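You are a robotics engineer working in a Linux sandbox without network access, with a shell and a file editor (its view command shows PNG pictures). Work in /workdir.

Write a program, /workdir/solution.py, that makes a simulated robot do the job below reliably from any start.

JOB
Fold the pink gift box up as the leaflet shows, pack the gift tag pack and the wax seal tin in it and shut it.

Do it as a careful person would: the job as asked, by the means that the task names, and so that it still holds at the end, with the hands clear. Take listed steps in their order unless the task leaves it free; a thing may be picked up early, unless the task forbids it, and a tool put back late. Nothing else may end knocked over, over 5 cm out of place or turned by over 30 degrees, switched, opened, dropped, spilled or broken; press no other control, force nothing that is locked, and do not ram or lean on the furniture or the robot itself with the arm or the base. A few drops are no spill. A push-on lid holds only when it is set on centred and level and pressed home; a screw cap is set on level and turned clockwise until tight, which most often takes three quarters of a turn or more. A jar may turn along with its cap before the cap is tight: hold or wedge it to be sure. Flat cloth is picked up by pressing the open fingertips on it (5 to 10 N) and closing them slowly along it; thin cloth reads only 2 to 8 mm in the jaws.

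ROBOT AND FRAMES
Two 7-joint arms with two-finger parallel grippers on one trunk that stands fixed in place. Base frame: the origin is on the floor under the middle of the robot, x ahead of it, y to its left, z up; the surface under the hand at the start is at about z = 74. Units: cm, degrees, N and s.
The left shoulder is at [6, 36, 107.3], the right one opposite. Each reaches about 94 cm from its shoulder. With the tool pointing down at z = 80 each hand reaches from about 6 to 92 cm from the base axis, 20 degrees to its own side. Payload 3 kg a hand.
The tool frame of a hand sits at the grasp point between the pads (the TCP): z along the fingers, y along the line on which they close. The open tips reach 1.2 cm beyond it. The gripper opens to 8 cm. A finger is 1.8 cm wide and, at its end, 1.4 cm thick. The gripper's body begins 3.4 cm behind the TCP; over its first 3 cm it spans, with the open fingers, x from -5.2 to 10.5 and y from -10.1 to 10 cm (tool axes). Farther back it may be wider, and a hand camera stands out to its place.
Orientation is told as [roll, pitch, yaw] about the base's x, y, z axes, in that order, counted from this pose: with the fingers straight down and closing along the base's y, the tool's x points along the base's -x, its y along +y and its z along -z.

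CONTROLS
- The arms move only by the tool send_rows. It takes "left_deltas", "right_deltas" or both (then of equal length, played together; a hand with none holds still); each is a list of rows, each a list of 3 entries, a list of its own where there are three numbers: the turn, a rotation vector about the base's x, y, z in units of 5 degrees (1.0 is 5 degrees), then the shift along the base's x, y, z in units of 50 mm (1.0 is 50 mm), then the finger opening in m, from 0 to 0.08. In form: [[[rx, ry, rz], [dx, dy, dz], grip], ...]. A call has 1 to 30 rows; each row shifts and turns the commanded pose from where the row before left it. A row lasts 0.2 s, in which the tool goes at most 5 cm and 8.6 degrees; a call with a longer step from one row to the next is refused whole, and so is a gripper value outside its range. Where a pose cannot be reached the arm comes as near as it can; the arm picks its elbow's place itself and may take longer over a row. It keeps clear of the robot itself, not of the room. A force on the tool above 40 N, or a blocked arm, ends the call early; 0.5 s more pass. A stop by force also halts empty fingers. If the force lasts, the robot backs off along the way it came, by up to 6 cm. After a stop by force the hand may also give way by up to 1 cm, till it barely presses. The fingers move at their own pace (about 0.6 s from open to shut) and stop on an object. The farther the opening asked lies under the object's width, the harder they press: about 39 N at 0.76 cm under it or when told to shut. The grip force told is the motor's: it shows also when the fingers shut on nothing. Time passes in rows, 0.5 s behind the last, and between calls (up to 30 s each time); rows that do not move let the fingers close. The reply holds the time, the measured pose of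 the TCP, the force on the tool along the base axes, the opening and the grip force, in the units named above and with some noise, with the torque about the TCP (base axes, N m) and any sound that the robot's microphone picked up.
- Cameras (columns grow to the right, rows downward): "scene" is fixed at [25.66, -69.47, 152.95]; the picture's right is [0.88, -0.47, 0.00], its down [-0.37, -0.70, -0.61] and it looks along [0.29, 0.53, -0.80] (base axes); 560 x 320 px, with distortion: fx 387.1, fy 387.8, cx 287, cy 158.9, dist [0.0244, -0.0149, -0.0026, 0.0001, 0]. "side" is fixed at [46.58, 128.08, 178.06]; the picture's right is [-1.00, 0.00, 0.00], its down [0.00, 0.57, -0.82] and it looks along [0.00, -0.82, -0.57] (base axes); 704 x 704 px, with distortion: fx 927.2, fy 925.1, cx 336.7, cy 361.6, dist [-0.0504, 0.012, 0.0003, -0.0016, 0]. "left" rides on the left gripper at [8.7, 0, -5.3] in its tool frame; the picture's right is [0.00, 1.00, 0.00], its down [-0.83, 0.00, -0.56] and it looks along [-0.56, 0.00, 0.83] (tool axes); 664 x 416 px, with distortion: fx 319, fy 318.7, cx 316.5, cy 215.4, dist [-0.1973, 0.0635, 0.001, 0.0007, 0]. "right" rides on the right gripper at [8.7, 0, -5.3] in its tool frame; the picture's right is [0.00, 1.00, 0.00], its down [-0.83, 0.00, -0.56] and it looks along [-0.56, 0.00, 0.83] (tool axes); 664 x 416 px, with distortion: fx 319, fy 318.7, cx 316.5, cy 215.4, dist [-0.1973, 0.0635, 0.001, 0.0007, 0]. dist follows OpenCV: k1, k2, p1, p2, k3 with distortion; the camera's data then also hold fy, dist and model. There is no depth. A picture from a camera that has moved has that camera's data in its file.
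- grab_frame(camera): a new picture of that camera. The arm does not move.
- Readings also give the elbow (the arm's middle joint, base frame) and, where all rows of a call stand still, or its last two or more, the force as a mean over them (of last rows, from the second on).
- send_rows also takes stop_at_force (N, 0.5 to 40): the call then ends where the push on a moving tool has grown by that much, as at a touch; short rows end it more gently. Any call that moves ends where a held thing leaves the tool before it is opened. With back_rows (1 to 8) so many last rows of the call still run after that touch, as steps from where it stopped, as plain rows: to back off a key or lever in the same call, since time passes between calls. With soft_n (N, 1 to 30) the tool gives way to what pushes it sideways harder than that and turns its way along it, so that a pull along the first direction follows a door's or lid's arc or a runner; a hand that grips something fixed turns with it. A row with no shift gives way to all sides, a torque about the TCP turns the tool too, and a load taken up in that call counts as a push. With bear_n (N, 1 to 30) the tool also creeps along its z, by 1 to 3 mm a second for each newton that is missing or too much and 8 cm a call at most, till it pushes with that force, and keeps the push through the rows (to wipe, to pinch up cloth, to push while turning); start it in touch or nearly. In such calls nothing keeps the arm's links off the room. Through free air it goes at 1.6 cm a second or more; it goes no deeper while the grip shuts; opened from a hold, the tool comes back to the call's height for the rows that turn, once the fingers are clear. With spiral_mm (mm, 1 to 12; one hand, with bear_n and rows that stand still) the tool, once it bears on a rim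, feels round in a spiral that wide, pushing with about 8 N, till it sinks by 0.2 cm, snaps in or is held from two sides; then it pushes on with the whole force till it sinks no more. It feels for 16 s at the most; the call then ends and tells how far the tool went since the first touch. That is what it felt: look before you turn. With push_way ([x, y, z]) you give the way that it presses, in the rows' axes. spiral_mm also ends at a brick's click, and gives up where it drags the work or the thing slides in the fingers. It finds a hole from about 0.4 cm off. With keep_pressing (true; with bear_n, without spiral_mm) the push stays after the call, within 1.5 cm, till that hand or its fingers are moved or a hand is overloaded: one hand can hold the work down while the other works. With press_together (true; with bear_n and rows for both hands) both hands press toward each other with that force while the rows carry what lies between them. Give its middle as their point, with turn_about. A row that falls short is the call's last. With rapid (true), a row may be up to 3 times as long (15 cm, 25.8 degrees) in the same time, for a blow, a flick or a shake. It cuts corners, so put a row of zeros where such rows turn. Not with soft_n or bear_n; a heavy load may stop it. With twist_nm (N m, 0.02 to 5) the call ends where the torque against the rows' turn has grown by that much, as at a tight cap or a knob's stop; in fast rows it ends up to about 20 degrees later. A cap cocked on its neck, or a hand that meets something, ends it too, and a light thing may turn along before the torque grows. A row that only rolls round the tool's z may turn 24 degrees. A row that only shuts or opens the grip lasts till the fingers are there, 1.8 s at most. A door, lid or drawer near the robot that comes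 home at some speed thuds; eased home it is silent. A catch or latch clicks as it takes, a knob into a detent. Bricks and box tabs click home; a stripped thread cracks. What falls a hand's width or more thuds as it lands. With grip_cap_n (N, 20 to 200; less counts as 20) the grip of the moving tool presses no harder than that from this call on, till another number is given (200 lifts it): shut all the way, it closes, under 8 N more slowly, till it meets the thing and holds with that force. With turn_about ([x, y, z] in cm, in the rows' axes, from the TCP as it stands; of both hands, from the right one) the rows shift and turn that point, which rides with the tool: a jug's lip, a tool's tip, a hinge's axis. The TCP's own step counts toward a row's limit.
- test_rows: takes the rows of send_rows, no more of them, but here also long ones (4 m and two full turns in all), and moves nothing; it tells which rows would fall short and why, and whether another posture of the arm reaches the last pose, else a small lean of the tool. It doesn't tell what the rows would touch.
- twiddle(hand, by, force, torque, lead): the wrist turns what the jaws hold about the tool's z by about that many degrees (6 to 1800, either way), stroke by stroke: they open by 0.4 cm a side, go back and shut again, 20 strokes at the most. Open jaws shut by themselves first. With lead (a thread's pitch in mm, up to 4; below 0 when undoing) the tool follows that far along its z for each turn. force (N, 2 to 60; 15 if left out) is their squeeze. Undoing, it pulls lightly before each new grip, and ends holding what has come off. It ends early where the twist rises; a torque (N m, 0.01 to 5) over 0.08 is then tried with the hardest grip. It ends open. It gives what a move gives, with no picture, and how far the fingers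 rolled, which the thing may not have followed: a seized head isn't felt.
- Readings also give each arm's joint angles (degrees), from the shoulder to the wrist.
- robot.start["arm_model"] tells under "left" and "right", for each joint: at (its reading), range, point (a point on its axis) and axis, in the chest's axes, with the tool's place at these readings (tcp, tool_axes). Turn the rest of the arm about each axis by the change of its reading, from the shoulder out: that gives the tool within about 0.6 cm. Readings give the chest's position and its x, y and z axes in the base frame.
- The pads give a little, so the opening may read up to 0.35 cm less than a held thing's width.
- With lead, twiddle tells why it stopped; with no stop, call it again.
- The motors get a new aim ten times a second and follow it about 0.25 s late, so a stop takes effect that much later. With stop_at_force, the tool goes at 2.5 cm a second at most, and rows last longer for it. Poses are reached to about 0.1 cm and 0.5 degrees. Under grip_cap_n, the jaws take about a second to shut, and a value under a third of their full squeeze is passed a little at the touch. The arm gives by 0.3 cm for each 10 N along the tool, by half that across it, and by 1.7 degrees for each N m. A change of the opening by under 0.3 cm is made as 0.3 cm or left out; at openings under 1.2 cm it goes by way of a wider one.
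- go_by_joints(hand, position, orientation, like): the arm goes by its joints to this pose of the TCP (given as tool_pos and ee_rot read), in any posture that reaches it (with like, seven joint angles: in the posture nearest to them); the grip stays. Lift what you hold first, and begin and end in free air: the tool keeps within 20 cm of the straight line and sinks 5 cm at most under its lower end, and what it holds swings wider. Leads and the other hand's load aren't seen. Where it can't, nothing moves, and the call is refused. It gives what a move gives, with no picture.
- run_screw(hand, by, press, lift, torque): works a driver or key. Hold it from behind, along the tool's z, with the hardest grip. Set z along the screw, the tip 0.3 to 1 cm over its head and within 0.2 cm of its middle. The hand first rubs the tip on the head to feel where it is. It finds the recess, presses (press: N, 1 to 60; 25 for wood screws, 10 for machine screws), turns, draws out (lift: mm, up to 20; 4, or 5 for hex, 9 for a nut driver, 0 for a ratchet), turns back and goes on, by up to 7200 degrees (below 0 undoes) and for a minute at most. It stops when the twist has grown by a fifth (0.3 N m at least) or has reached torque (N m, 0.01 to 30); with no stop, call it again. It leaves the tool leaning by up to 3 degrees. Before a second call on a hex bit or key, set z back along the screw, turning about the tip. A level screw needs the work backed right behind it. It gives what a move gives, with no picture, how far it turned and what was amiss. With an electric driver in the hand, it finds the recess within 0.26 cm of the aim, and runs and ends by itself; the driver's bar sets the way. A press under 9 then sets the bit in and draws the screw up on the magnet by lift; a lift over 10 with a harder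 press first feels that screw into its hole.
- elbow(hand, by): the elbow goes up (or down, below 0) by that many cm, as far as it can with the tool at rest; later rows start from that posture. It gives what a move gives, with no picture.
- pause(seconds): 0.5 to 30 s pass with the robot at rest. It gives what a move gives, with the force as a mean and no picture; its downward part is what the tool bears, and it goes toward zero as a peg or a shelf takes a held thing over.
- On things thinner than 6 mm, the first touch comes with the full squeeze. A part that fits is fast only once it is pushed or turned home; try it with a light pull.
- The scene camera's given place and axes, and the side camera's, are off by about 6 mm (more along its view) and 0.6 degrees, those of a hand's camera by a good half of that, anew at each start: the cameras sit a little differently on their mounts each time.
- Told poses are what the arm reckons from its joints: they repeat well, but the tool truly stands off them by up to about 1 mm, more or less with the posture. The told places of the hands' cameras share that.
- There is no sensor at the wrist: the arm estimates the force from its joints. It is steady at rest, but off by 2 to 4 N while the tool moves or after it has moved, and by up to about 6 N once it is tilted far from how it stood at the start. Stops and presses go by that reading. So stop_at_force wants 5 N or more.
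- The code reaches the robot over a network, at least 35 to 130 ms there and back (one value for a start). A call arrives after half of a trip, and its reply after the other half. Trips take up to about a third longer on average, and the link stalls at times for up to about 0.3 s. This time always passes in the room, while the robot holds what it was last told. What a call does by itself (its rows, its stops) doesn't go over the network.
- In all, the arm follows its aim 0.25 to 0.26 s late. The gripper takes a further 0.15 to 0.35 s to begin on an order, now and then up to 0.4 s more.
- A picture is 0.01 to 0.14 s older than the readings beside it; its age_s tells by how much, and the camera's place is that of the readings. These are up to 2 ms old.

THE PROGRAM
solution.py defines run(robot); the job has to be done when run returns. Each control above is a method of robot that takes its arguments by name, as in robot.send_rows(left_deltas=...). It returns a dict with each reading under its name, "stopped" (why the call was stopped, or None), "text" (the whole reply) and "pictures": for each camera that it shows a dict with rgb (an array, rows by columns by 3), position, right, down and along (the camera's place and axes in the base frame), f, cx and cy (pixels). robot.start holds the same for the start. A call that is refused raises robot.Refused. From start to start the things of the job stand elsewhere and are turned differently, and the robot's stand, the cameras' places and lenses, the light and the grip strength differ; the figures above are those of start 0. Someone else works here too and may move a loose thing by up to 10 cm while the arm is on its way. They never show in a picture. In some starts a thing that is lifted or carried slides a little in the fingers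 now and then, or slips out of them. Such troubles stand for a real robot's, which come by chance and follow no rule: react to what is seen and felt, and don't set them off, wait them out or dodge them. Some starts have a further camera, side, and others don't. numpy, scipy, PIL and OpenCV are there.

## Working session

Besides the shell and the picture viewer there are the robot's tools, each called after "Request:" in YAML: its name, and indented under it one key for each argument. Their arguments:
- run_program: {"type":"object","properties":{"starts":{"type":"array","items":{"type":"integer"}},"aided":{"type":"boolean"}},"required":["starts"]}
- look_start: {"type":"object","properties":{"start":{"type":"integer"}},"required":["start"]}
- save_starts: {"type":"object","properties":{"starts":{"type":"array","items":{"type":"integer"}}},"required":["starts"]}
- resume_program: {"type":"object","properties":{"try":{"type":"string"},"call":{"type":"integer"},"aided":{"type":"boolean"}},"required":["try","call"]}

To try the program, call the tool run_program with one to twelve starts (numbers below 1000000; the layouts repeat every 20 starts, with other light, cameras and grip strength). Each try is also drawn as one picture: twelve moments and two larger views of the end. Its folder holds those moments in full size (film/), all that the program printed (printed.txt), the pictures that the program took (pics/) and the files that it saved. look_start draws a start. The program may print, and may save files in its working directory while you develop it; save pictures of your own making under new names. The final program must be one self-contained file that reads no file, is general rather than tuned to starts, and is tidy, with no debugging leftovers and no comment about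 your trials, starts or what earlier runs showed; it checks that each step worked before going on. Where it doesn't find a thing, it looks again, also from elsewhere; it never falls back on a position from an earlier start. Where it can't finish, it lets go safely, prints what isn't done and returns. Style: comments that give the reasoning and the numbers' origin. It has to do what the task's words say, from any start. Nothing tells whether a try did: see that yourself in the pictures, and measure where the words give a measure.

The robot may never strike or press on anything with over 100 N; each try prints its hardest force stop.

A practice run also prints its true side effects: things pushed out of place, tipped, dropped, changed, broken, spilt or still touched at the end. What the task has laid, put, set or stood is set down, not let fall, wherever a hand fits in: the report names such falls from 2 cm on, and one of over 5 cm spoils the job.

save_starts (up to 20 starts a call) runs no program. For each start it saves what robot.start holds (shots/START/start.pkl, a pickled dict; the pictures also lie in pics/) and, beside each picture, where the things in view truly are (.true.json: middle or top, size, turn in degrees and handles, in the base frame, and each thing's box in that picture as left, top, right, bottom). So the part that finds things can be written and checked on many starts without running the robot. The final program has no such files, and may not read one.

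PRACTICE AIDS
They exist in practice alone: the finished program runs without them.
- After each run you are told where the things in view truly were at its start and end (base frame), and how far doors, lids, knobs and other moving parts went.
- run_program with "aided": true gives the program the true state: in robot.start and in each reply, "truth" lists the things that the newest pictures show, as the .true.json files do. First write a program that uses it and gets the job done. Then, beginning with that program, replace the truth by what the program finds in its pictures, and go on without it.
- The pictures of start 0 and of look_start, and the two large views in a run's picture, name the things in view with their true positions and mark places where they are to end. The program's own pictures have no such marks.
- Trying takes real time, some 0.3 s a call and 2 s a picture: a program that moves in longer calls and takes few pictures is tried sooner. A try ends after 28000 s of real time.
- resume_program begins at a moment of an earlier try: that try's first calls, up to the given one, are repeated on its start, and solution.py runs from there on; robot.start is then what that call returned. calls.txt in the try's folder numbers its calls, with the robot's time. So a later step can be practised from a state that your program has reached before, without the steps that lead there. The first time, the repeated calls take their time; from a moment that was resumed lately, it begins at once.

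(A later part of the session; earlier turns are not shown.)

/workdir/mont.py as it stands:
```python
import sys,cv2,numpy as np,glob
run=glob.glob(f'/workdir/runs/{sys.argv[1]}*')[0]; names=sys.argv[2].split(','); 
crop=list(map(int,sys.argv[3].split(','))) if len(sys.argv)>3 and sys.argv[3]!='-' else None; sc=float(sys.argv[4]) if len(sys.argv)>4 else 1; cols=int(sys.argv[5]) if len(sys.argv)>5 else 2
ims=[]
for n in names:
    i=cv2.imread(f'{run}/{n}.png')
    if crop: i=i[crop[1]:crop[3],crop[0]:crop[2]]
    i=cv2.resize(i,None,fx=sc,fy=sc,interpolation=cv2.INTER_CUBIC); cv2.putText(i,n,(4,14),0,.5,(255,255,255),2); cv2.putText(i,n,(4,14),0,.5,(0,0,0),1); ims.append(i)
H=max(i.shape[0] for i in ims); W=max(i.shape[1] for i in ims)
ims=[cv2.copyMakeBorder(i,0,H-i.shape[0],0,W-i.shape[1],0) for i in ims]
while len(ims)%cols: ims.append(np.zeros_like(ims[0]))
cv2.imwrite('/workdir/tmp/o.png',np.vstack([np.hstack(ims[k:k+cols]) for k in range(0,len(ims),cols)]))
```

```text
truly, parts that move: pink gift box left back ear turns from 90 (shut) to 0 (open) degrees: 0 at the start, -31 to 157.7 on the way, 88.5 at the end; pink gift box left side turns from 90 (shut) to 0 (open) degrees: 0 at the start, 0 to 147.4 on the way, 89.5 at the end; pink gift box left lid wing turns from 90 (shut) to 0 (open) degrees: 0 at the start, 0 to 163.2 on the way, 92.8 at the end; pink gift box back wall turns from 90 (shut) to 0 (open) degrees: -0 at the start, -0.6 to 90.6 on the way, 87.1 at the end; pink gift box lid turns from 90 (shut) to 0 (open) degrees: 0 at the start, -0.5 to 93.6 on the way, 93.5 at the end; pink gift box left front ear turns from 90 (shut) to 0 (open) degrees: -0 at the start, -31.1 to 158.5 on the way, 89.6 at the end; pink gift box inner wall turns from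 90 (shut) to 0 (open) degrees: 0 at the start, 0 to 127.4 on the way, 101.7 at the end; pink gift box wall top turns from 90 (shut) to 0 (open) degrees: -0 at the start, -0 to 80.5 on the way, 77.2 at the end
standing the lid up again: stopped in row 1 (left hand): the force on the tool passed its limit at 40 N (the readings are from after the stop)
The box is folded, packed and shut.

start 253: the program ran to its end; ended at 701 s after 372 calls; force stops 0; side effects: none; picture: runs/116_start253/film.png
truly, at the start (base frame, cm): pink gift box middle [47.7, -18.1, 74.1], turned -174.0 degrees; gift tag pack middle [31.4, 3.7, 74.8], turned -142.0 degrees; pink gift box inside top [47.7, -18.3, 74.3], turned -174.0 degrees; wax seal tin middle [48.9, 5.0, 74.8], turned -87.0 degrees; pink gift box lid flap middle [50.7, -45.9, 74.1], turned to 0.0 degrees (shut 90.0, open 0.0); pink gift box lid middle [49.7, -37.1, 74.1], turned to 0.0 degrees (shut 90.0, open 0.0); pink gift box right lid wing middle [40.5, -38.4, 74.1], turned to 0.0 degrees (shut 90.0, open 0.0); pink gift box left lid wing middle [59.1, -36.4, 74.1], turned to 0.0 degrees (shut 90.0, open 0.0); pink gift box back wall middle [48.8, -27.9, 74.1], turned to -0.0 degrees (shut 90.0, open 0.0); roller handle middle [64.0, -51.1, 76.5], turned -90.0 degrees; pink gift box right back ear middle [38.5, -28.9, 74.1], turned to 0.0 degrees (shut 90.0, open 0.0); pink gift box left back ear middle [59.0, -26.7, 74.1], turned to 0.0 degrees (shut 90.0, open 0.0); pink gift box inner wall middle [46.2, -3.4, 74.1], turned to 0.0 degrees (shut 90.0, open 0.0); pink gift box wall top middle [46.4, -5.9, 74.1], turned to -0.0 degrees (shut 90.0, open 0.0); pink gift box front wall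 middle [46.7, -8.3, 74.1], turned to -0.0 degrees (shut 90.0, open 0.0); pink gift box right front ear middle [36.4, -9.2, 74.1], turned to -0.0 degrees (shut 90.0, open 0.0)
truly, at the end (base frame, cm): pink gift box middle [43.5, 17.8, 74.1], turned 179.0 degrees; gift tag pack middle [43.8, 15.0, 75.1], turned -90.0 degrees; pink gift box inside top [43.5, 17.7, 74.3], turned 179.0 degrees; wax seal tin middle [43.5, 20.9, 75.1], turned -132.0 degrees; pink gift box lid middle [43.5, 17.1, 78.3], turned to 93.7 degrees (shut 90.0, open 0.0); pink gift box right lid wing middle [35.8, 17.5, 76.7], turned to 91.9 degrees (shut 90.0, open 0.0); pink gift box right side middle [35.3, 17.9, 76.3], turned to 89.2 degrees (shut 90.0, open 0.0); pink gift box wall top middle [43.6, 25.2, 78.5], turned to 77.9 degrees (shut 90.0, open 0.0); pink gift box right back ear middle [37.7, 10.5, 76.3], turned to 89.3 degrees (shut 90.0, open 0.0); pink gift box right front ear middle [38.1, 25.2, 76.3], turned to 89.5 degrees (shut 90.0, open 0.0); pink gift box lid flap middle [43.5, 24.3, 76.5], turned to 85.8 degrees (shut 90.0, open 0.0); pink gift box inner wall middle [43.6, 24.8, 76.5], turned to 100.9 degrees (shut 90.0, open 0.0); pink gift box back wall middle [43.4, 10.1, 76.3], turned to 87.1 degrees (shut 90.0, open 0.0); pink gift box front wall middle [43.6, 25.5, 76.3], turned to 89.5 degrees (shut 90.0, open 0.0); pink gift box left lid wing middle [51.1, 17.3, 76.7], turned to 92.5 degrees (shut 90.0, open 0.0); pink gift box left back ear middle [49.1, 10.4, 76.3], turned to 89.3 degrees (shut 90.0, open 0.0)
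truly, parts that move: pink gift box lid flap turns from 90 (shut) to 0 (open) degrees: 0 at the start, -0.1 to 122.3 on the way, 85.8 at the end; pink gift box lid turns from 90 (shut) to 0 (open) degrees: 0 at the start, -0.3 to 93.7 on the way, 93.7 at the end; pink gift box right lid wing turns from 90 (shut) to 0 (open) degrees: 0 at the start, 0 to 161.3 on the way, 91.9 at the end; pink gift box left lid wing turns from 90 (shut) to 0 (open) degrees: 0 at the start, 0 to 162.7 on the way, 92.5 at the end; pink gift box back wall turns from 90 (shut) to 0 (open) degrees: -0 at the start, -0.7 to 90.6 on the way, 87.1 at the end; pink gift box right back ear turns from 90 (shut) to 0 (open) degrees: 0 at the start, -58.5 to 156.5 on the way, 89.3 at the end; pink gift box left back ear turns from 90 (shut) to 0 (open) degrees: 0 at the start, -35.5 to 156.3 on the way, 89.3 at the end; pink gift box inner wall turns from 90 (shut) to 0 (open) degrees: 0 at the start, 0 to 127 on the way, 100.9 at the end
The box is folded, packed and shut.

start 254: the program ran to its end; ended at 697 s after 378 calls; force stops 0; side effects: none; picture: runs/116_start254/film.png
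truly, at the start (base frame, cm): pink gift box middle [54.8, -16.3, 74.1], turned 140.0 degrees; gift tag pack middle [50.4, 12.8, 74.8], turned -166.0 degrees; pink gift box inside top [54.7, -16.4, 74.3], turned 140.0 degrees; wax seal tin middle [60.7, 11.1, 74.8], turned -124.0 degrees; pink gift box right front ear middle [53.4, -2.0, 74.1], turned to -0.0 degrees (shut 90.0, open 0.0); iron type holder middle [74.0, 4.0, 75.0], turned -90.0 degrees; pink gift box back wall middle [48.5, -23.8, 74.1], turned to -0.0 degrees (shut 90.0, open 0.0); pink gift box inner wall middle [64.3, -5.0, 74.1], turned to 0.0 degrees (shut 90.0, open 0.0); pink gift box lid middle [42.5, -30.9, 74.1], turned to 0.0 degrees (shut 90.0, open 0.0); pink gift box right back ear middle [40.6, -17.1, 74.1], turned to 0.0 degrees (shut 90.0, open 0.0); pink gift box wall top middle [62.7, -6.8, 74.1], turned to -0.0 degrees (shut 90.0, open 0.0); pink gift box left back ear middle [56.4, -30.4, 74.1], turned to 0.0 degrees (shut 90.0, open 0.0); pink gift box right lid wing middle [35.2, -25.2, 74.1], turned to 0.0 degrees (shut 90.0, open 0.0); pink gift box left lid wing middle [49.5, -37.1, 74.1], turned to 0.0 degrees (shut 90.0, open 0.0); pink gift box front wall middle [61.1, -8.7, 74.1], turned to -0.0 degrees (shut 90.0, open 0.0); pink gift box right side middle [46.9, -9.6, 74.1], turned to 0.0 degrees (shut 90.0, open 0.0)
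truly, at the end (base frame, cm): pink gift box middle [47.2, 17.0, 74.1], turned -178.0 degrees; gift tag pack middle [47.4, 13.7, 75.1], turned -88.0 degrees; pink gift box inside top [47.2, 16.8, 74.3], turned -178.0 degrees; wax seal tin middle [47.1, 19.9, 75.1], turned -168.0 degrees; pink gift box lid middle [47.2, 16.3, 78.4], turned to 93.4 degrees (shut 90.0, open 0.0); pink gift box right lid wing middle [39.5, 16.3, 76.8], turned to 90.4 degrees (shut 90.0, open 0.0); pink gift box right side middle [39.0, 16.7, 76.3], turned to 89.2 degrees (shut 90.0, open 0.0); pink gift box wall top middle [47.0, 24.3, 78.5], turned to 77.2 degrees (shut 90.0, open 0.0); pink gift box right back ear middle [41.7, 9.5, 76.3], turned to 89.3 degrees (shut 90.0, open 0.0); pink gift box right front ear middle [41.5, 24.2, 76.3], turned to 89.5 degrees (shut 90.0, open 0.0); pink gift box lid flap middle [47.0, 23.5, 76.6], turned to 86.1 degrees (shut 90.0, open 0.0); pink gift box inner wall middle [47.0, 24.0, 76.5], turned to 101.6 degrees (shut 90.0, open 0.0); pink gift box back wall middle [47.5, 9.2, 76.3], turned to 87.1 degrees (shut 90.0, open 0.0); pink gift box front wall middle [47.0, 24.7, 76.3], turned to 89.5 degrees (shut 90.0, open 0.0); pink gift box left lid wing middle [54.8, 16.8, 76.8], turned to 92.7 degrees (shut 90.0, open 0.0); pink gift box left front ear middle [52.4, 24.5, 76.3], turned to 89.6 degrees (shut 90.0, open 0.0)
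truly, parts that move: pink gift box right front ear turns from 90 (shut) to 0 (open) degrees: -0 at the start, -44.7 to 158.1 on the way, 89.5 at the end; pink gift box back wall turns from 90 (shut) to 0 (open) degrees: -0 at the start, -0.7 to 90.6 on the way, 87.1 at the end; pink gift box inner wall turns from 90 (shut) to 0 (open) degrees: 0 at the start, 0 to 127.5 on the way, 101.6 at the end; pink gift box lid turns from 90 (shut) to 0 (open) degrees: 0 at the start, -0.4 to 93.4 on the way, 93.4 at the end; pink gift box right back ear turns from 90 (shut) to 0 (open) degrees: 0 at the start, -44.7 to 157.6 on the way, 89.3 at the end; pink gift box wall top turns from 90 (shut) to 0 (open) degrees: -0 at the start, -0 to 80.2 on the way, 77.2 at the end; pink gift box left back ear turns from 90 (shut) to 0 (open) degrees: 0 at the start, -34.4 to 155 on the way, 87.6 at the end; pink gift box right lid wing turns from 90 (shut) to 0 (open) degrees: 0 at the start, -0.1 to 159.2 on the way, 90.4 at the end
The box is folded, packed and shut.

start 255: the program ran to its end; ended at 658 s after 372 calls; force stops 0; side effects: none; picture: runs/116_start255/film.png
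truly, at the start (base frame, cm): pink gift box middle [44.3, -5.8, 74.1], turned 148.0 degrees; gift tag pack middle [36.3, 24.3, 74.8], turned -7.0 degrees; pink gift box inside top [44.2, -6.0, 74.3], turned 148.0 degrees; wax seal tin middle [46.6, 20.0, 74.8], turned -79.0 degrees; pink gift box left side middle [53.0, -11.3, 74.1], turned to 0.0 degrees (shut 90.0, open 0.0); pink gift box left back ear middle [47.9, -19.5, 74.1], turned to 0.0 degrees (shut 90.0, open 0.0); pink gift box left front ear middle [58.3, -2.7, 74.1], turned to -0.0 degrees (shut 90.0, open 0.0); pink gift box back wall middle [39.1, -14.2, 74.1], turned to -0.0 degrees (shut 90.0, open 0.0); pink gift box front wall middle [49.5, 2.5, 74.1], turned to -0.0 degrees (shut 90.0, open 0.0); pink gift box wall top middle [50.8, 4.6, 74.1], turned to -0.0 degrees (shut 90.0, open 0.0); pink gift box inner wall middle [52.1, 6.7, 74.1], turned to 0.0 degrees (shut 90.0, open 0.0); gift box leaflet middle [82.5, -9.6, 87.3], turned -86.0 degrees; pink gift box left lid wing middle [42.0, -27.2, 74.1], turned to 0.0 degrees (shut 90.0, open 0.0); pink gift box right side middle [35.5, -0.4, 74.1], turned to 0.0 degrees (shut 90.0, open 0.0); pink gift box lid middle [34.2, -22.1, 74.1], turned to 0.0 degrees (shut 90.0, open 0.0); pink gift box right back ear middle [30.4, -8.7, 74.1], turned to 0.0 degrees (shut 90.0, open 0.0)
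truly, at the end (base frame, cm): pink gift box middle [43.3, 18.0, 74.1], turned -179.0 degrees; gift tag pack middle [43.3, 14.9, 75.1], turned 90.0 degrees; pink gift box inside top [43.3, 17.9, 74.3], turned -179.0 degrees; wax seal tin middle [43.3, 21.1, 75.1], turned -123.0 degrees; pink gift box lid middle [43.3, 17.3, 78.4], turned to 93.6 degrees (shut 90.0, open 0.0); pink gift box right lid wing middle [35.7, 17.5, 76.7], turned to 92.0 degrees (shut 90.0, open 0.0); pink gift box right side middle [35.1, 17.9, 76.3], turned to 89.3 degrees (shut 90.0, open 0.0); pink gift box wall top middle [43.2, 25.4, 78.5], turned to 78.6 degrees (shut 90.0, open 0.0); pink gift box right front ear middle [37.8, 25.3, 76.3], turned to 89.5 degrees (shut 90.0, open 0.0); pink gift box right back ear middle [37.6, 10.6, 76.3], turned to 89.3 degrees (shut 90.0, open 0.0); pink gift box lid flap middle [43.2, 24.5, 76.6], turned to 86.0 degrees (shut 90.0, open 0.0); pink gift box inner wall middle [43.2, 25.0, 76.5], turned to 100.3 degrees (shut 90.0, open 0.0); pink gift box front wall middle [43.2, 25.7, 76.3], turned to 89.4 degrees (shut 90.0, open 0.0); pink gift box back wall middle [43.4, 10.3, 76.3], turned to 87.1 degrees (shut 90.0, open 0.0); pink gift box left lid wing middle [50.9, 17.6, 76.7], turned to 92.5 degrees (shut 90.0, open 0.0); pink gift box left front ear middle [48.7, 25.4, 76.3], turned to 89.5 degrees (shut 90.0, open 0.0)
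truly, parts that move: pink gift box left side turns from 90 (shut) to 0 (open) degrees: 0 at the start, -0.1 to 151 on the way, 89.3 at the end; pink gift box left back ear turns from 90 (shut) to 0 (open) degrees: 0 at the start, -45.5 to 157 on the way, 88.3 at the end; pink gift box left front ear turns from 90 (shut) to 0 (open) degrees: -0 at the start, -45.5 to 156.6 on the way, 89.5 at the end; pink gift box back wall turns from 90 (shut) to 0 (open) degrees: -0 at the start, -0.7 to 90.6 on the way, 87.1 at the end; pink gift box front wall turns from 90 (shut) to 0 (open) degrees: -0 at the start, -0 to 90.9 on the way, 89.4 at the end; pink gift box wall top turns from 90 (shut) to 0 (open) degrees: -0 at the start, -0 to 81.3 on the way, 78.6 at the end; pink gift box inner wall turns from 90 (shut) to 0 (open) degrees: 0 at the start, 0 to 130.4 on the way, 100.3 at the end; pink gift box left lid wing turns from 90 (shut) to 0 (open) degrees: 0 at the start, 0 to 162.7 on the way, 92.5 at the end
The box is folded, packed and shut.

start 256: the program ran to its end; ended at 670 s after 378 calls; force stops 1, the hardest at 40 N; side effects: none; picture: runs/116_start256/film.png
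truly, at the start (base frame, cm): pink gift box middle [48.4, -22.3, 74.1], turned -178.0 degrees; gift tag pack middle [39.9, 14.1, 74.8], turned 163.0 degrees; pink gift box inside top [48.4, -22.5, 74.3], turned -178.0 degrees; wax seal tin middle [51.6, 13.7, 74.8], turned -76.0 degrees; iron type holder middle [64.0, 4.0, 75.0], turned -90.0 degrees; pink gift box left back ear middle [58.9, -31.8, 74.1], turned to 0.0 degrees (shut 90.0, open 0.0); pink gift box back wall middle [48.7, -32.1, 74.1], turned to -0.0 degrees (shut 90.0, open 0.0); pink gift box left lid wing middle [58.2, -41.5, 74.1], turned to 0.0 degrees (shut 90.0, open 0.0); pink gift box left side middle [58.7, -22.0, 74.1], turned to 0.0 degrees (shut 90.0, open 0.0); pink gift box lid middle [48.9, -41.4, 74.1], turned to 0.0 degrees (shut 90.0, open 0.0); roller handle middle [64.0, -46.1, 76.5], turned -90.0 degrees; pink gift box right back ear middle [38.4, -32.3, 74.1], turned to 0.0 degrees (shut 90.0, open 0.0); pink gift box lid flap middle [49.1, -50.3, 74.1], turned to 0.0 degrees (shut 90.0, open 0.0); pink gift box right lid wing middle [39.6, -42.0, 74.1], turned to 0.0 degrees (shut 90.0, open 0.0); pink gift box left front ear middle [58.4, -12.0, 74.1], turned to -0.0 degrees (shut 90.0, open 0.0); pink gift box right side middle [38.1, -22.6, 74.1], turned to 0.0 degrees (shut 90.0, open 0.0)
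truly, at the end (base frame, cm): pink gift box middle [43.4, 17.7, 74.1], turned -179.0 degrees; gift tag pack middle [43.6, 14.5, 75.1], turned -89.0 degrees; pink gift box lid middle [43.4, 17.0, 78.3], turned to 93.7 degrees (shut 90.0, open 0.0); pink gift box right lid wing middle [35.8, 17.0, 76.7], turned to 91.9 degrees (shut 90.0, open 0.0); pink gift box right side middle [35.3, 17.5, 76.3], turned to 89.3 degrees (shut 90.0, open 0.0); pink gift box wall top middle [43.2, 25.0, 78.5], turned to 77.9 degrees (shut 90.0, open 0.0); pink gift box right back ear middle [37.9, 10.2, 76.3], turned to 89.3 degrees (shut 90.0, open 0.0); pink gift box right front ear middle [37.8, 24.9, 76.3], turned to 89.5 degrees (shut 90.0, open 0.0); pink gift box lid flap middle [43.3, 24.2, 76.5], turned to 85.9 degrees (shut 90.0, open 0.0); pink gift box inner wall middle [43.3, 24.7, 76.5], turned to 100.9 degrees (shut 90.0, open 0.0); pink gift box back wall middle [43.6, 9.9, 76.3], turned to 87.1 degrees (shut 90.0, open 0.0); pink gift box front wall middle [43.2, 25.4, 76.3], turned to 89.5 degrees (shut 90.0, open 0.0); pink gift box left lid wing middle [51.1, 17.4, 76.7], turned to 91.7 degrees (shut 90.0, open 0.0); pink gift box left front ear middle [48.7, 25.2, 76.3], turned to 89.5 degrees (shut 90.0, open 0.0); pink gift box left back ear middle [49.3, 10.5, 76.3], turned to 89.3 degrees (shut 90.0, open 0.0); pink gift box left side middle [51.6, 17.9, 76.3], turned to 89.4 degrees (shut 90.0, open 0.0)
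truly, parts that move: pink gift box left back ear turns from 90 (shut) to 0 (open) degrees: 0 at the start, -42.6 to 158 on the way, 89.3 at the end; pink gift box back wall turns from 90 (shut) to 0 (open) degrees: -0 at the start, -0.6 to 90.6 on the way, 87.1 at the end; pink gift box left lid wing turns from 90 (shut) to 0 (open) degrees: 0 at the start, 0 to 161.4 on the way, 91.7 at the end; pink gift box left side turns from 90 (shut) to 0 (open) degrees: 0 at the start, 0 to 150.2 on the way, 89.4 at the end; pink gift box lid turns from 90 (shut) to 0 (open) degrees: 0 at the start, -0.3 to 93.7 on the way, 93.7 at the end; pink gift box right back ear turns from 90 (shut) to 0 (open) degrees: 0 at the start, -46.6 to 155.7 on the way, 89.3 at the end; pink gift box lid flap turns from 90 (shut) to 0 (open) degrees: 0 at the start, -0.1 to 123.7 on the way, 85.9 at the end; pink gift box right lid wing turns from 90 (shut) to 0 (open) degrees: 0 at the start, -0.1 to 161.7 on the way, 91.9 at the end
setting the gift tag pack aside: a finger met something on its way down to the gift tag pack
setting the gift tag pack aside: stopped in row 8 (left hand): the held thing left the tool
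The box is folded, packed and shut.

start 257: the program ran to its end; ended at 658 s after 355 calls; force stops 0; side effects: none; picture: runs/116_start257/film.png
truly, at the start (base frame, cm): pink gift box middle [41.5, -11.6, 74.1], turned -149.0 degrees; gift tag pack middle [36.5, 17.2, 74.8], turned -69.0 degrees; pink gift box inside top [41.5, -11.8, 74.3], turned -149.0 degrees; wax seal tin middle [45.7, 16.7, 74.8], turned -92.0 degrees; pink gift box lid flap middle [56.0, -35.5, 74.1], turned to 0.0 degrees (shut 90.0, open 0.0); pink gift box lid middle [51.4, -28.0, 74.1], turned to 0.0 degrees (shut 90.0, open 0.0); pink gift box left lid wing middle [59.5, -23.4, 74.1], turned to 0.0 degrees (shut 90.0, open 0.0); roller handle middle [64.0, -41.1, 76.5], turned -90.0 degrees; pink gift box right lid wing middle [43.5, -33.0, 74.1], turned to 0.0 degrees (shut 90.0, open 0.0); iron type holder middle [64.0, 9.0, 75.0], turned -90.0 degrees; pink gift box back wall middle [46.6, -20.0, 74.1], turned to -0.0 degrees (shut 90.0, open 0.0); pink gift box left back ear middle [55.3, -14.6, 74.1], turned to 0.0 degrees (shut 90.0, open 0.0); pink gift box left front ear middle [45.0, 2.3, 74.1], turned to -0.0 degrees (shut 90.0, open 0.0); pink gift box right back ear middle [37.7, -25.3, 74.1], turned to 0.0 degrees (shut 90.0, open 0.0); gift box leaflet middle [86.1, -18.6, 87.3], turned -87.0 degrees; pink gift box left side middle [50.3, -6.3, 74.1], turned to 0.0 degrees (shut 90.0, open 0.0)
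truly, at the end (base frame, cm): pink gift box middle [43.6, 18.0, 74.1], turned -179.0 degrees; gift tag pack middle [43.8, 14.8, 75.1], turned -88.0 degrees; pink gift box inside top [43.6, 17.9, 74.3], turned -179.0 degrees; wax seal tin middle [43.5, 21.0, 75.1], turned -136.0 degrees; pink gift box lid middle [43.6, 17.3, 78.3], turned to 93.9 degrees (shut 90.0, open 0.0); pink gift box right lid wing middle [35.9, 17.5, 76.7], turned to 92.0 degrees (shut 90.0, open 0.0); pink gift box right side middle [35.4, 17.9, 76.3], turned to 89.3 degrees (shut 90.0, open 0.0); pink gift box wall top middle [43.4, 25.4, 78.5], turned to 78.5 degrees (shut 90.0, open 0.0); pink gift box right back ear middle [37.9, 10.6, 76.3], turned to 89.6 degrees (shut 90.0, open 0.0); pink gift box right front ear middle [38.0, 25.3, 76.3], turned to 89.5 degrees (shut 90.0, open 0.0); pink gift box lid flap middle [43.5, 24.6, 76.5], turned to 85.7 degrees (shut 90.0, open 0.0); pink gift box inner wall middle [43.4, 25.0, 76.5], turned to 100.4 degrees (shut 90.0, open 0.0); pink gift box front wall middle [43.4, 25.7, 76.3], turned to 89.4 degrees (shut 90.0, open 0.0); pink gift box back wall middle [43.7, 10.3, 76.3], turned to 87.2 degrees (shut 90.0, open 0.0); pink gift box left lid wing middle [51.2, 17.7, 76.7], turned to 91.4 degrees (shut 90.0, open 0.0); pink gift box left front ear middle [48.9, 25.5, 76.3], turned to 89.5 degrees (shut 90.0, open 0.0)
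truly, parts that move: pink gift box lid flap turns from 90 (shut) to 0 (open) degrees: 0 at the start, -0.1 to 126.1 on the way, 85.7 at the end; pink gift box lid turns from 90 (shut) to 0 (open) degrees: 0 at the start, -0.3 to 93.9 on the way, 93.9 at the end; pink gift box left lid wing turns from 90 (shut) to 0 (open) degrees: 0 at the start, 0 to 161.2 on the way, 91.4 at the end; pink gift box right lid wing turns from 90 (shut) to 0 (open) degrees: 0 at the start, -0.1 to 162.5 on the way, 92 at the end; pink gift box back wall turns from 90 (shut) to 0 (open) degrees: -0 at the start, -0.7 to 90.6 on the way, 87.2 at the end; pink gift box left back ear turns from 90 (shut) to 0 (open) degrees: 0 at the start, -41.9 to 155.5 on the way, 88 at the end; pink gift box left front ear turns from 90 (shut) to 0 (open) degrees: -0 at the start, -42 to 155.8 on the way, 89.5 at the end; pink gift box right back ear turns from 90 (shut) to 0 (open) degrees: 0 at the start, -55 to 156 on the way, 89.6 at the end
The box is folded, packed and shut.

start 258: the program ran to its end; ended at 654 s after 352 calls; force stops 0; side effects: none; picture: runs/116_start258/film.png
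truly, at the start (base frame, cm): pink gift box middle [46.0, -18.3, 74.1], turned 159.0 degrees; gift tag pack middle [40.7, 9.8, 74.8], turned 73.0 degrees; pink gift box inside top [45.9, -18.5, 74.3], turned 159.0 degrees; wax seal tin middle [52.1, 4.5, 74.8], turned -61.0 degrees; pink gift box left back ear middle [52.2, -31.1, 74.1], turned to 0.0 degrees (shut 90.0, open 0.0); pink gift box left side middle [55.6, -22.0, 74.1], turned to 0.0 degrees (shut 90.0, open 0.0); pink gift box back wall middle [42.5, -27.5, 74.1], turned to -0.0 degrees (shut 90.0, open 0.0); pink gift box left lid wing middle [47.9, -39.8, 74.1], turned to 0.0 degrees (shut 90.0, open 0.0); pink gift box lid middle [39.3, -36.3, 74.1], turned to 0.0 degrees (shut 90.0, open 0.0); pink gift box left front ear middle [59.1, -12.5, 74.1], turned to -0.0 degrees (shut 90.0, open 0.0); pink gift box front wall middle [49.4, -9.1, 74.1], turned to -0.0 degrees (shut 90.0, open 0.0); pink gift box right back ear middle [32.9, -23.9, 74.1], turned to 0.0 degrees (shut 90.0, open 0.0); pink gift box right side middle [36.3, -14.7, 74.1], turned to 0.0 degrees (shut 90.0, open 0.0); pink gift box wall top middle [50.3, -6.8, 74.1], turned to -0.0 degrees (shut 90.0, open 0.0); pink gift box right lid wing middle [30.4, -33.2, 74.1], turned to 0.0 degrees (shut 90.0, open 0.0); pink gift box lid flap middle [36.2, -44.5, 74.1], turned to 0.0 degrees (shut 90.0, open 0.0)
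truly, at the end (base frame, cm): pink gift box middle [47.0, 17.8, 74.1], turned -178.0 degrees; gift tag pack middle [46.9, 14.6, 75.1], turned 91.0 degrees; pink gift box inside top [47.0, 17.6, 74.3], turned -178.0 degrees; wax seal tin middle [47.0, 21.0, 75.1], turned -104.0 degrees; pink gift box lid middle [47.0, 17.1, 78.4], turned to 93.5 degrees (shut 90.0, open 0.0); pink gift box right lid wing middle [39.3, 17.1, 76.7], turned to 91.7 degrees (shut 90.0, open 0.0); pink gift box right side middle [38.8, 17.5, 76.3], turned to 89.2 degrees (shut 90.0, open 0.0); pink gift box wall top middle [46.7, 25.1, 78.5], turned to 77.8 degrees (shut 90.0, open 0.0); pink gift box right back ear middle [41.4, 10.3, 76.3], turned to 89.5 degrees (shut 90.0, open 0.0); pink gift box right front ear middle [41.3, 24.9, 76.3], turned to 89.5 degrees (shut 90.0, open 0.0); pink gift box lid flap middle [46.8, 24.3, 76.6], turned to 86.1 degrees (shut 90.0, open 0.0); pink gift box inner wall middle [46.8, 24.7, 76.5], turned to 101.0 degrees (shut 90.0, open 0.0); pink gift box front wall middle [46.7, 25.4, 76.3], turned to 89.5 degrees (shut 90.0, open 0.0); pink gift box back wall middle [47.2, 10.0, 76.3], turned to 87.1 degrees (shut 90.0, open 0.0); pink gift box left lid wing middle [54.6, 17.5, 76.7], turned to 92.0 degrees (shut 90.0, open 0.0); pink gift box left front ear middle [52.2, 25.3, 76.3], turned to 89.5 degrees (shut 90.0, open 0.0)
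truly, parts that move: pink gift box left back ear turns from 90 (shut) to 0 (open) degrees: 0 at the start, -39.1 to 157.3 on the way, 88.5 at the end; pink gift box left side turns from 90 (shut) to 0 (open) degrees: 0 at the start, 0 to 149.3 on the way, 89.3 at the end; pink gift box back wall turns from 90 (shut) to 0 (open) degrees: -0 at the start, -0.7 to 90.6 on the way, 87.1 at the end; pink gift box left lid wing turns from 90 (shut) to 0 (open) degrees: 0 at the start, 0 to 162.4 on the way, 92 at the end; pink gift box lid turns from 90 (shut) to 0 (open) degrees: 0 at the start, -0.3 to 93.5 on the way, 93.5 at the end; pink gift box left front ear turns from 90 (shut) to 0 (open) degrees: -0 at the start, -39.2 to 156.9 on the way, 89.5 at the end; pink gift box front wall turns from 90 (shut) to 0 (open) degrees: -0 at the start, -0 to 90.9 on the way, 89.5 at the end; pink gift box right back ear turns from 90 (shut) to 0 (open) degrees: 0 at the start, -53.4 to 156.2 on the way, 89.5 at the end
The box is folded, packed and shut.

start 259: the program ran to its end; ended at 682 s after 373 calls; force stops 0; side effects: none; picture: runs/116_start259/film.png
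truly, at the start (base frame, cm): pink gift box middle [47.1, -23.3, 74.1], turned 173.0 degrees; gift tag pack middle [40.5, 6.0, 74.8], turned -151.0 degrees; pink gift box inside top [47.0, -23.4, 74.3], turned 173.0 degrees; wax seal tin middle [51.8, 9.5, 74.8], turned -113.0 degrees; pink gift box back wall middle [45.9, -33.0, 74.1], turned to -0.0 degrees (shut 90.0, open 0.0); pink gift box right back ear middle [35.7, -31.7, 74.1], turned to 0.0 degrees (shut 90.0, open 0.0); pink gift box right side middle [36.8, -22.0, 74.1], turned to 0.0 degrees (shut 90.0, open 0.0); pink gift box lid middle [44.8, -42.3, 74.1], turned to 0.0 degrees (shut 90.0, open 0.0); pink gift box right lid wing middle [35.5, -41.4, 74.1], turned to 0.0 degrees (shut 90.0, open 0.0); pink gift box left back ear middle [56.1, -34.2, 74.1], turned to 0.0 degrees (shut 90.0, open 0.0); pink gift box left side middle [57.3, -24.5, 74.1], turned to 0.0 degrees (shut 90.0, open 0.0); pink gift box left lid wing middle [54.0, -43.6, 74.1], turned to 0.0 degrees (shut 90.0, open 0.0); pink gift box front wall middle [48.2, -13.5, 74.1], turned to -0.0 degrees (shut 90.0, open 0.0); pink gift box right front ear middle [38.0, -12.1, 74.1], turned to -0.0 degrees (shut 90.0, open 0.0); pink gift box lid flap middle [43.7, -51.0, 74.1], turned to 0.0 degrees (shut 90.0, open 0.0); pink gift box wall top middle [48.5, -11.0, 74.1], turned to -0.0 degrees (shut 90.0, open 0.0)
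truly, at the end (base frame, cm): pink gift box middle [47.2, 18.3, 74.1], turned -179.0 degrees; gift tag pack middle [47.4, 15.1, 75.1], turned -91.0 degrees; pink gift box inside top [47.2, 18.1, 74.3], turned -179.0 degrees; wax seal tin middle [47.3, 21.6, 75.1], turned -157.0 degrees; pink gift box lid middle [47.2, 17.6, 78.4], turned to 93.6 degrees (shut 90.0, open 0.0); pink gift box right lid wing middle [39.5, 17.7, 76.7], turned to 91.5 degrees (shut 90.0, open 0.0); pink gift box right side middle [39.0, 18.2, 76.3], turned to 89.2 degrees (shut 90.0, open 0.0); pink gift box wall top middle [47.1, 25.7, 78.5], turned to 78.4 degrees (shut 90.0, open 0.0); pink gift box right back ear middle [41.5, 10.9, 76.3], turned to 89.3 degrees (shut 90.0, open 0.0); pink gift box right front ear middle [41.6, 25.6, 76.3], turned to 89.5 degrees (shut 90.0, open 0.0); pink gift box lid flap middle [47.1, 24.8, 76.6], turned to 86.0 degrees (shut 90.0, open 0.0); pink gift box inner wall middle [47.1, 25.3, 76.5], turned to 100.4 degrees (shut 90.0, open 0.0); pink gift box back wall middle [47.3, 10.5, 76.3], turned to 87.1 degrees (shut 90.0, open 0.0); pink gift box front wall middle [47.0, 26.0, 76.3], turned to 89.4 degrees (shut 90.0, open 0.0); pink gift box left lid wing middle [54.8, 18.0, 76.7], turned to 92.0 degrees (shut 90.0, open 0.0); pink gift box left front ear middle [52.5, 25.7, 76.3], turned to 89.5 degrees (shut 90.0, open 0.0)
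truly, parts that move: pink gift box back wall turns from 90 (shut) to 0 (open) degrees: -0 at the start, -0.6 to 90.6 on the way, 87.1 at the end; pink gift box right back ear turns from 90 (shut) to 0 (open) degrees: 0 at the start, -43.4 to 155.3 on the way, 89.3 at the end; pink gift box right side turns from 90 (shut) to 0 (open) degrees: 0 at the start, 0 to 150.4 on the way, 89.2 at the end; pink gift box lid turns from 90 (shut) to 0 (open) degrees: 0 at the start, -0.3 to 93.6 on the way, 93.6 at the end; pink gift box right lid wing turns from 90 (shut) to 0 (open) degrees: 0 at the start, 0 to 160.9 on the way, 91.5 at the end; pink gift box left back ear turns from 90 (shut) to 0 (open) degrees: 0 at the start, -36.5 to 157.8 on the way, 88.9 at the end; pink gift box left side turns from 90 (shut) to 0 (open) degrees: 0 at the start, -0.1 to 148.7 on the way, 89.2 at the end; pink gift box left lid wing turns from 90 (shut) to 0 (open) degrees: 0 at the start, 0 to 162.2 on the way, 92 at the end
packing the gift tag pack: a finger met something on its way down to the gift tag pack
The box is folded, packed and shut.
```

```bash
cd /workdir && ls runs/116_start256/pics/*.png | xargs -n1 basename | tr '\n' ' '; echo; ls runs/116_start252/pics/*.png | xargs -n1 basename | tr '\n' ' '; echo; python - <<'E'
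for r,a,b in (('116_start252',290,345),('116_start256',14,50)):
    L=[l.split() for l in open(f'/workdir/runs/{r}/calls.txt')]
    print(r,' | '.join(f"{L[i][0]} {float(L[i][1])-float(L[i-1][1]):.1f} {L[i][3][:4]}" for i in range(a,b)))
E
```

```text
000_left.png 000_right.png 000_scene.png 000_side.png 006_left.png 007_right.png 011_left.png 014_left.png 016_left.png 022_left.png 030_left.png 034_left.png 049_left.png 052_left.png 064_left.png 067_left.png 078_left.png 083_left.png 084_right.png 107_left.png 108_right.png 121_left.png 122_right.png 143_left.png 173_left.png 186_left.png 192_left.png 204_left.png 238_left.png 258_left.png 267_left.png 294_left.png 305_left.png 320_left.png 360_left.png 363_right.png 377_left.png 381_left.png 390_left.png 393_left.png 403_left.png 423_left.png 425_left.png 
000_left.png 000_right.png 000_scene.png 000_side.png 006_left.png 007_right.png 011_left.png 014_left.png 016_left.png 022_left.png 034_left.png 038_left.png 049_left.png 055_left.png 056_right.png 080_left.png 081_right.png 094_left.png 095_right.png 117_left.png 148_left.png 163_left.png 169_left.png 181_left.png 238_left.png 257_left.png 266_left.png 292_left.png 303_left.png 318_left.png 359_left.png 361_right.png 374_left.png 388_left.png 392_left.png 401_left.png 404_left.png 414_left.png 434_left.png 436_left.png 
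116_start252 291 0.7 send | 292 1.5 send | 293 0.8 send | 294 1.9 send | 295 1.6 send | 296 0.7 send | 297 3.0 send | 298 1.4 send | 299 4.0 send | 300 4.1 send | 301 3.6 paus | 302 1.5 send | 303 0.9 send | 304 3.7 send | 305 0.8 send | 306 3.3 send | 307 3.6 paus | 308 2.3 send | 309 0.9 send | 310 4.1 send | 311 0.8 send | 312 1.3 go_b | 313 0.0 grab | 314 4.5 send | 315 0.1 grab | 316 3.6 send | 317 1.5 send | 318 1.8 send | 319 1.6 send | 320 0.9 send | 321 1.2 send | 322 1.2 send | 323 0.9 send | 324 1.2 send | 325 0.8 send | 326 2.9 send | 327 0.1 grab | 328 4.9 send | 329 2.0 send | 330 1.8 send | 331 1.6 send | 332 0.9 send | 333 1.2 send | 334 2.9 send | 335 3.1 paus | 336 2.5 send | 337 1.3 send | 338 1.9 send | 339 3.9 send | 340 0.7 send | 341 0.1 grab | 342 2.1 send | 343 2.8 send | 344 0.0 grab | 345 2.2 send
116_start256 15 5.7 send | 16 1.4 send | 17 0.0 grab | 18 2.6 send | 19 1.4 send | 20 1.1 send | 21 1.5 send | 22 0.8 send | 23 0.7 send | 24 0.1 grab | 25 2.4 send | 26 1.0 send | 27 0.0 grab | 28 3.0 send | 29 1.4 send | 30 2.0 send | 31 2.2 send | 32 1.3 send | 33 1.1 send | 34 1.0 send | 35 1.1 send | 36 0.8 send | 37 0.7 send | 38 1.2 send | 39 0.0 grab | 40 2.4 send | 41 1.0 send | 42 0.0 grab | 43 2.5 send | 44 1.4 send | 45 2.0 send | 46 2.7 send | 47 1.4 send | 48 1.5 send | 49 1.3 send | 50 1.3 send
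```

```bash
cd /workdir && python mont.py 116_start256 pics/022_left,pics/030_left,pics/034_left,pics/049_left,pics/403_left,pics/423_left - 0.6 3; cp tmp/o.png tmp/o1.png; python mont.py 116_start252 pics/359_left,pics/361_right,pics/374_left,pics/388_left - 0.8 2
```

```text
(no output)
```

View /workdir/tmp/o1.png

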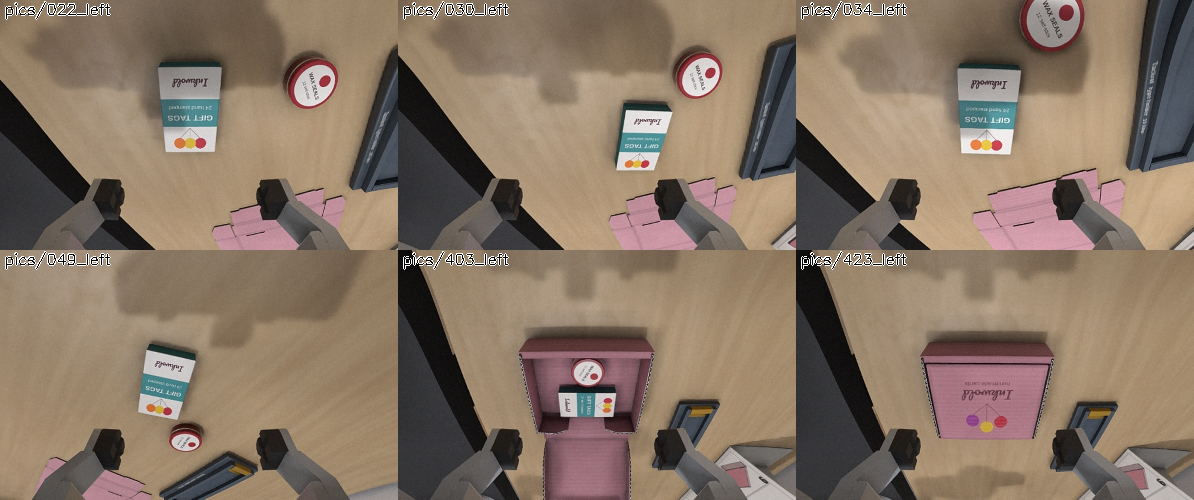

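View /workdir/tmp/o.png

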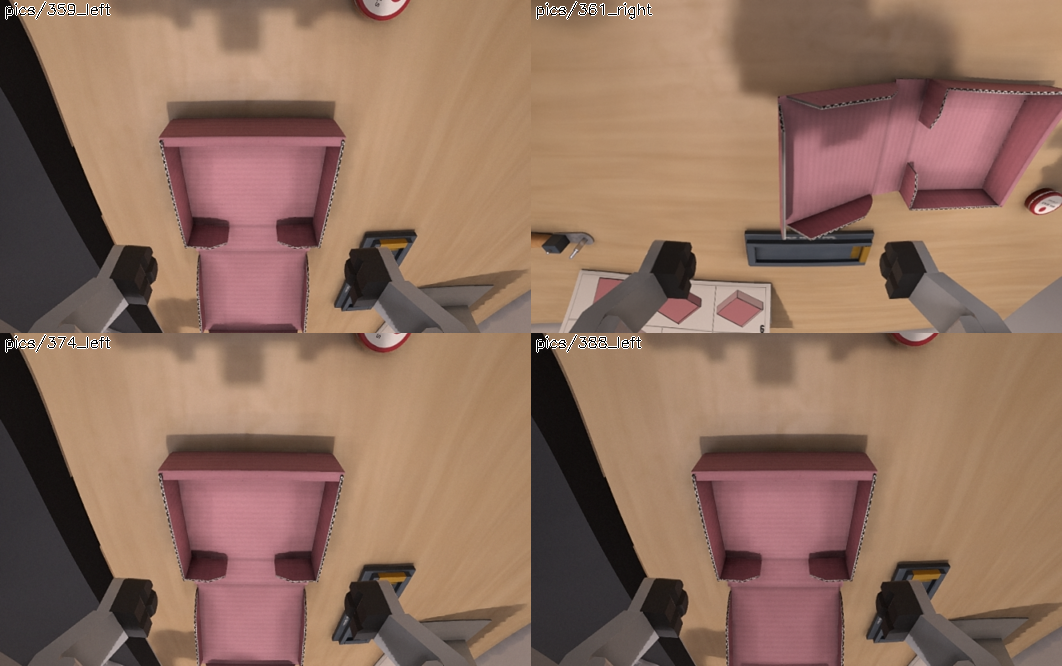

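```bash
cd /workdir && cat src/z_dbg.py; cat mk.sh; cat tmp/ed.py; python mont.py 115_start246 $(cd runs/115_start246; ls pics/*_left.png | tail -9 | head -4 | sed 's/.png//' | tr '\n' ',' | sed 's/,$//') - 0.45 4; cp tmp/o.png tmp/o1.png;  python mont.py 116_start259 $(cd runs/116_start259; ls pics/*_left.png | tail -9 | head -4 | sed 's/.png//' | tr '\n' ',' | sed 's/,$//') - 0.45 4; python -c "
import cv2,numpy as np
cv2.imwrite('/workdir/tmp/o.png',np.vstack([cv2.imread('/workdir/tmp/o1.png'),cv2.imread('/workdir/tmp/o.png')]))"
```

```text
import pickle
np.set_printoptions(precision=2, suppress=True)
NAMES={'left side':('side',1),'right side':('side',-1),'left front ear':('front ear',1),'right front ear':('front ear',-1),'left back ear':('back ear',1),'right back ear':('back ear',-1),'left lid wing':('wing',1),'right lid wing':('wing',-1),'lid flap':'flap','front wall':'front wall','wall top':'wall top','inner wall':'inner wall','back wall':'back wall','lid':'lid'}
def short(n): return (''.join(w[0] for w in n[0].split())+'+-'[n[1]<0]) if isinstance(n,tuple) else {'lid':'LID','flap':'FL'}.get(n,''.join(w[0] for w in n.split()).upper())
class Log:
    def __init__(s,robot): s._r=robot; s.start=robot.start; s.Refused=robot.Refused; s.n=OFFSET; s.t=0; s.T={}; s.f=open('joints.txt','w'); s.note(robot.start); s.pics=0
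    def note(s,r): s.T.update({t['name'].replace('pink gift box ',''):t for t in r.get('truth',[])})
    def show(s,cam='side'):
        s.grab_frame(camera=cam); b,a=true_box(s.T); print(f'   ({s.n}) {b.x:.1f} {b.y:.1f} {b.yaw:.1f}',' '.join(f'{short(n)}={x:.0f}' for n,x in a.items() if abs(x)>1.5 and abs(x-s.a.get(n,0))>1.5)); s.a=a
    a={}
    def __getattr__(s,k):
        f=getattr(s._r,k)
        def g(**kw):
            r=f(**kw); s.n+=1; s.t=r.get('time_s',s.t)
            if k=='grab_frame':
                s.note(r); pickle.dump((r['pictures'][kw['camera']],kw['camera'],dict(s.T)),open(f'v{s.n:03d}.pkl','wb'))
            elif 'left_joint angles' in r:
                jl,jr=r['left_joint angles'],r['right_joint angles']
                s.f.write(f"{s.n} {r['time_s']} {jl} {jr} {gap(jl,jr,r['left_opening'],r['right_opening'])} P {r['left_tool_pos']} {r['right_tool_pos']} F {r['left_contact_force']} {r['right_contact_force']} op {r['left_opening']} {r['right_opening']} {r['stopped'] or ''}\n"); s.f.flush()
                odd=[l[:10]+l[-75:] if len(l)>85 else l for l in r.get('text','').split('\n') if l.startswith('heard') or 'reach' in l or 'short' in l]
                if odd: print('  ',s.n,*odd)
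                if TRACE[0]<=s.n<=TRACE[1]: s.show()
            return r
        return g
def true_box(T):
    b=T['pink gift box']; yaw=b['yaw']-180
    ax=[np.degrees(np.arctan2(*(np.array(T[k]['axis'][:2])[::-1]))) for k in ('back wall','front wall','left side','right side') if k in T]
    d=[x for x in [(a-yaw+45)%90-45 for a in ax] if abs(x)<1.2]
    if d: yaw+=np.mean(d)
    return Frame(b['centre'][0],b['centre'][1],wrap(yaw)),{n:T[k]['now'] if k in T else 0 for k,n in NAMES.items()}
def true_item(T,item):
    t=T.get(item.name); return t and Frame(*t['centre'][:2],t['yaw']+90)
class Watched(Job):
    def tell(self,tag,names,q=None):
        R=self.rig.robot; b=self.box; out=f'[{R.n}|{R.t:.0f}]{tag} {b.x:.1f} {b.y:.1f} {b.yaw:.1f} q{LASTQ[0]:.2f}'
        if 'pink gift box' in R.T:
            tb,ta=true_box(R.T); e=tb.local(b.origin); out+=f' err {e[0]:.2f} {e[1]:.2f} {wrap(b.yaw-tb.yaw):.1f} '+' '.join(f'{short(n)}={self.angles[n]:.0f}/{ta[n]:.0f}' for n in names or [])
        else: out+=' '+' '.join(f'{short(n)}={self.angles[n]:.0f}' for n in names or [])
        print(out)
    def look(self,expected=None): v=super().look(expected); self.tell('',expected); return v
    def look_from_side(self,*a): super().look_from_side(*a); self.tell('side',a[-1])
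    def survey(self,expected=None): v=super().survey(expected); self.tell('S',expected); return v
    def calibrate(self):
        v=super().calibrate(); self.tell('C',[]); print('   mounts',*[np.r_[m[:3],np.degrees(m[3:])] for m in self.mounts.values()]); return v
    def spot(self,item,views):
        super().spot(item,views); f=self.items[item]; t=true_item(self.rig.robot.T,item)
        print(f'   {self.rig.robot.n} {item.name.split()[-1]} {f.x:.1f} {f.y:.1f} {f.yaw:.0f} s{LASTQ[1]:.2f}', f'err {f.x-t.x:.1f} {f.y-t.y:.1f}' if t else '')
LASTQ=[0,0]
_find_item=find_item
def find_item(*a): m=_find_item(*a); LASTQ[1]=m.score; return m
_fit_box,_fine_fit=fit_box,fine_fit
def fit_box(*a,**k): f=_fit_box(*a,**k); LASTQ[0]=f.agreement; return f
def fine_fit(*a,**k): f=_fine_fit(*a,**k); LASTQ[0]=f.agreement; return f
TRACE=(0,-1); OFFSET=0; FIRST=0; LAST=99; STATE=None; RELOOK=False
def fr(f): return f and [round(float(x),3) for x in (f.x,f.y,f.yaw)]
def state(job): return dict(box=fr(job.box),bench=fr(job.bench),angles={k:round(float(a),1) for k,a in job.angles.items()},mounts={h:m.round(5).tolist() for h,m in job.mounts.items()},items=[fr(job.items.get(i)) for i in ITEMS],grips={h:float(p.grip) for h,p in job.rig.told.items()})
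def setup(job):
    if not STATE: return
    job.box=Frame(*STATE['box']); job.bench=STATE['bench'] and Frame(*STATE['bench']); job.angles=STATE['angles']
    for h,m in STATE['mounts'].items(): job.mounts[h][:]=m
    job.items={i:Frame(*f) for i,f in zip(ITEMS,STATE['items']) if f}
    if FIRST<=2: job.survey()
    elif RELOOK: job.look()
def run(robot):
    job=Watched(Log(robot)); setup(job); f=open('states.txt','w')
    try:
        for k,s in enumerate(Job.STEPS):
            if FIRST<=k<=LAST: f.write(f'{k} {job.rig.robot.n} {state(job)}\n'); f.flush(); print('==',k,s.__name__); s(job)
        print('DONE',job.angles['back wall'],job.angles['lid'])
    except (GiveUp,Hitch) as e: print('GAVE UP',e)
def from_truth(job):
    R=job.rig.robot; job.overview(); 
    for c in HANDS: R.grab_frame(camera=c)
    job.box,a=true_box(R.T); job.angles.update(a); job.bench=Frame(job.box.x,3)
    job.items={i:true_item(R.T,i) or Frame(*i.parking) for i in ITEMS}
def sides(job,tag=''):
    R=job.rig.robot; R.grab_frame(camera='scene'); a=true_box(R.T)[1]; print(tag,R.n,' '.join(f"{short(n)}={a[n]:.0f}" for n in a if n[0] in('side','front ear','back ear') or n in STRIP))
cat src/[a-f]_*.py kin.py src/z_dbg.py "$@" > solution.py
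def sub(path, a, b):
    s=open(path).read(); assert s.count(a)==1,(path,a,s.count(a)); open(path,'w').write(s.replace(a,b))
def cut(path, a, b, new):
    s=open(path).read(); i=s.index(a); j=s.index(b,i); open(path,'w').write(s[:i]+new+s[j:])
D,F,C,A,B='src/d_fold.py','src/f_main.py','src/c_vision.py','src/a_rig.py','src/b_model.py'
```

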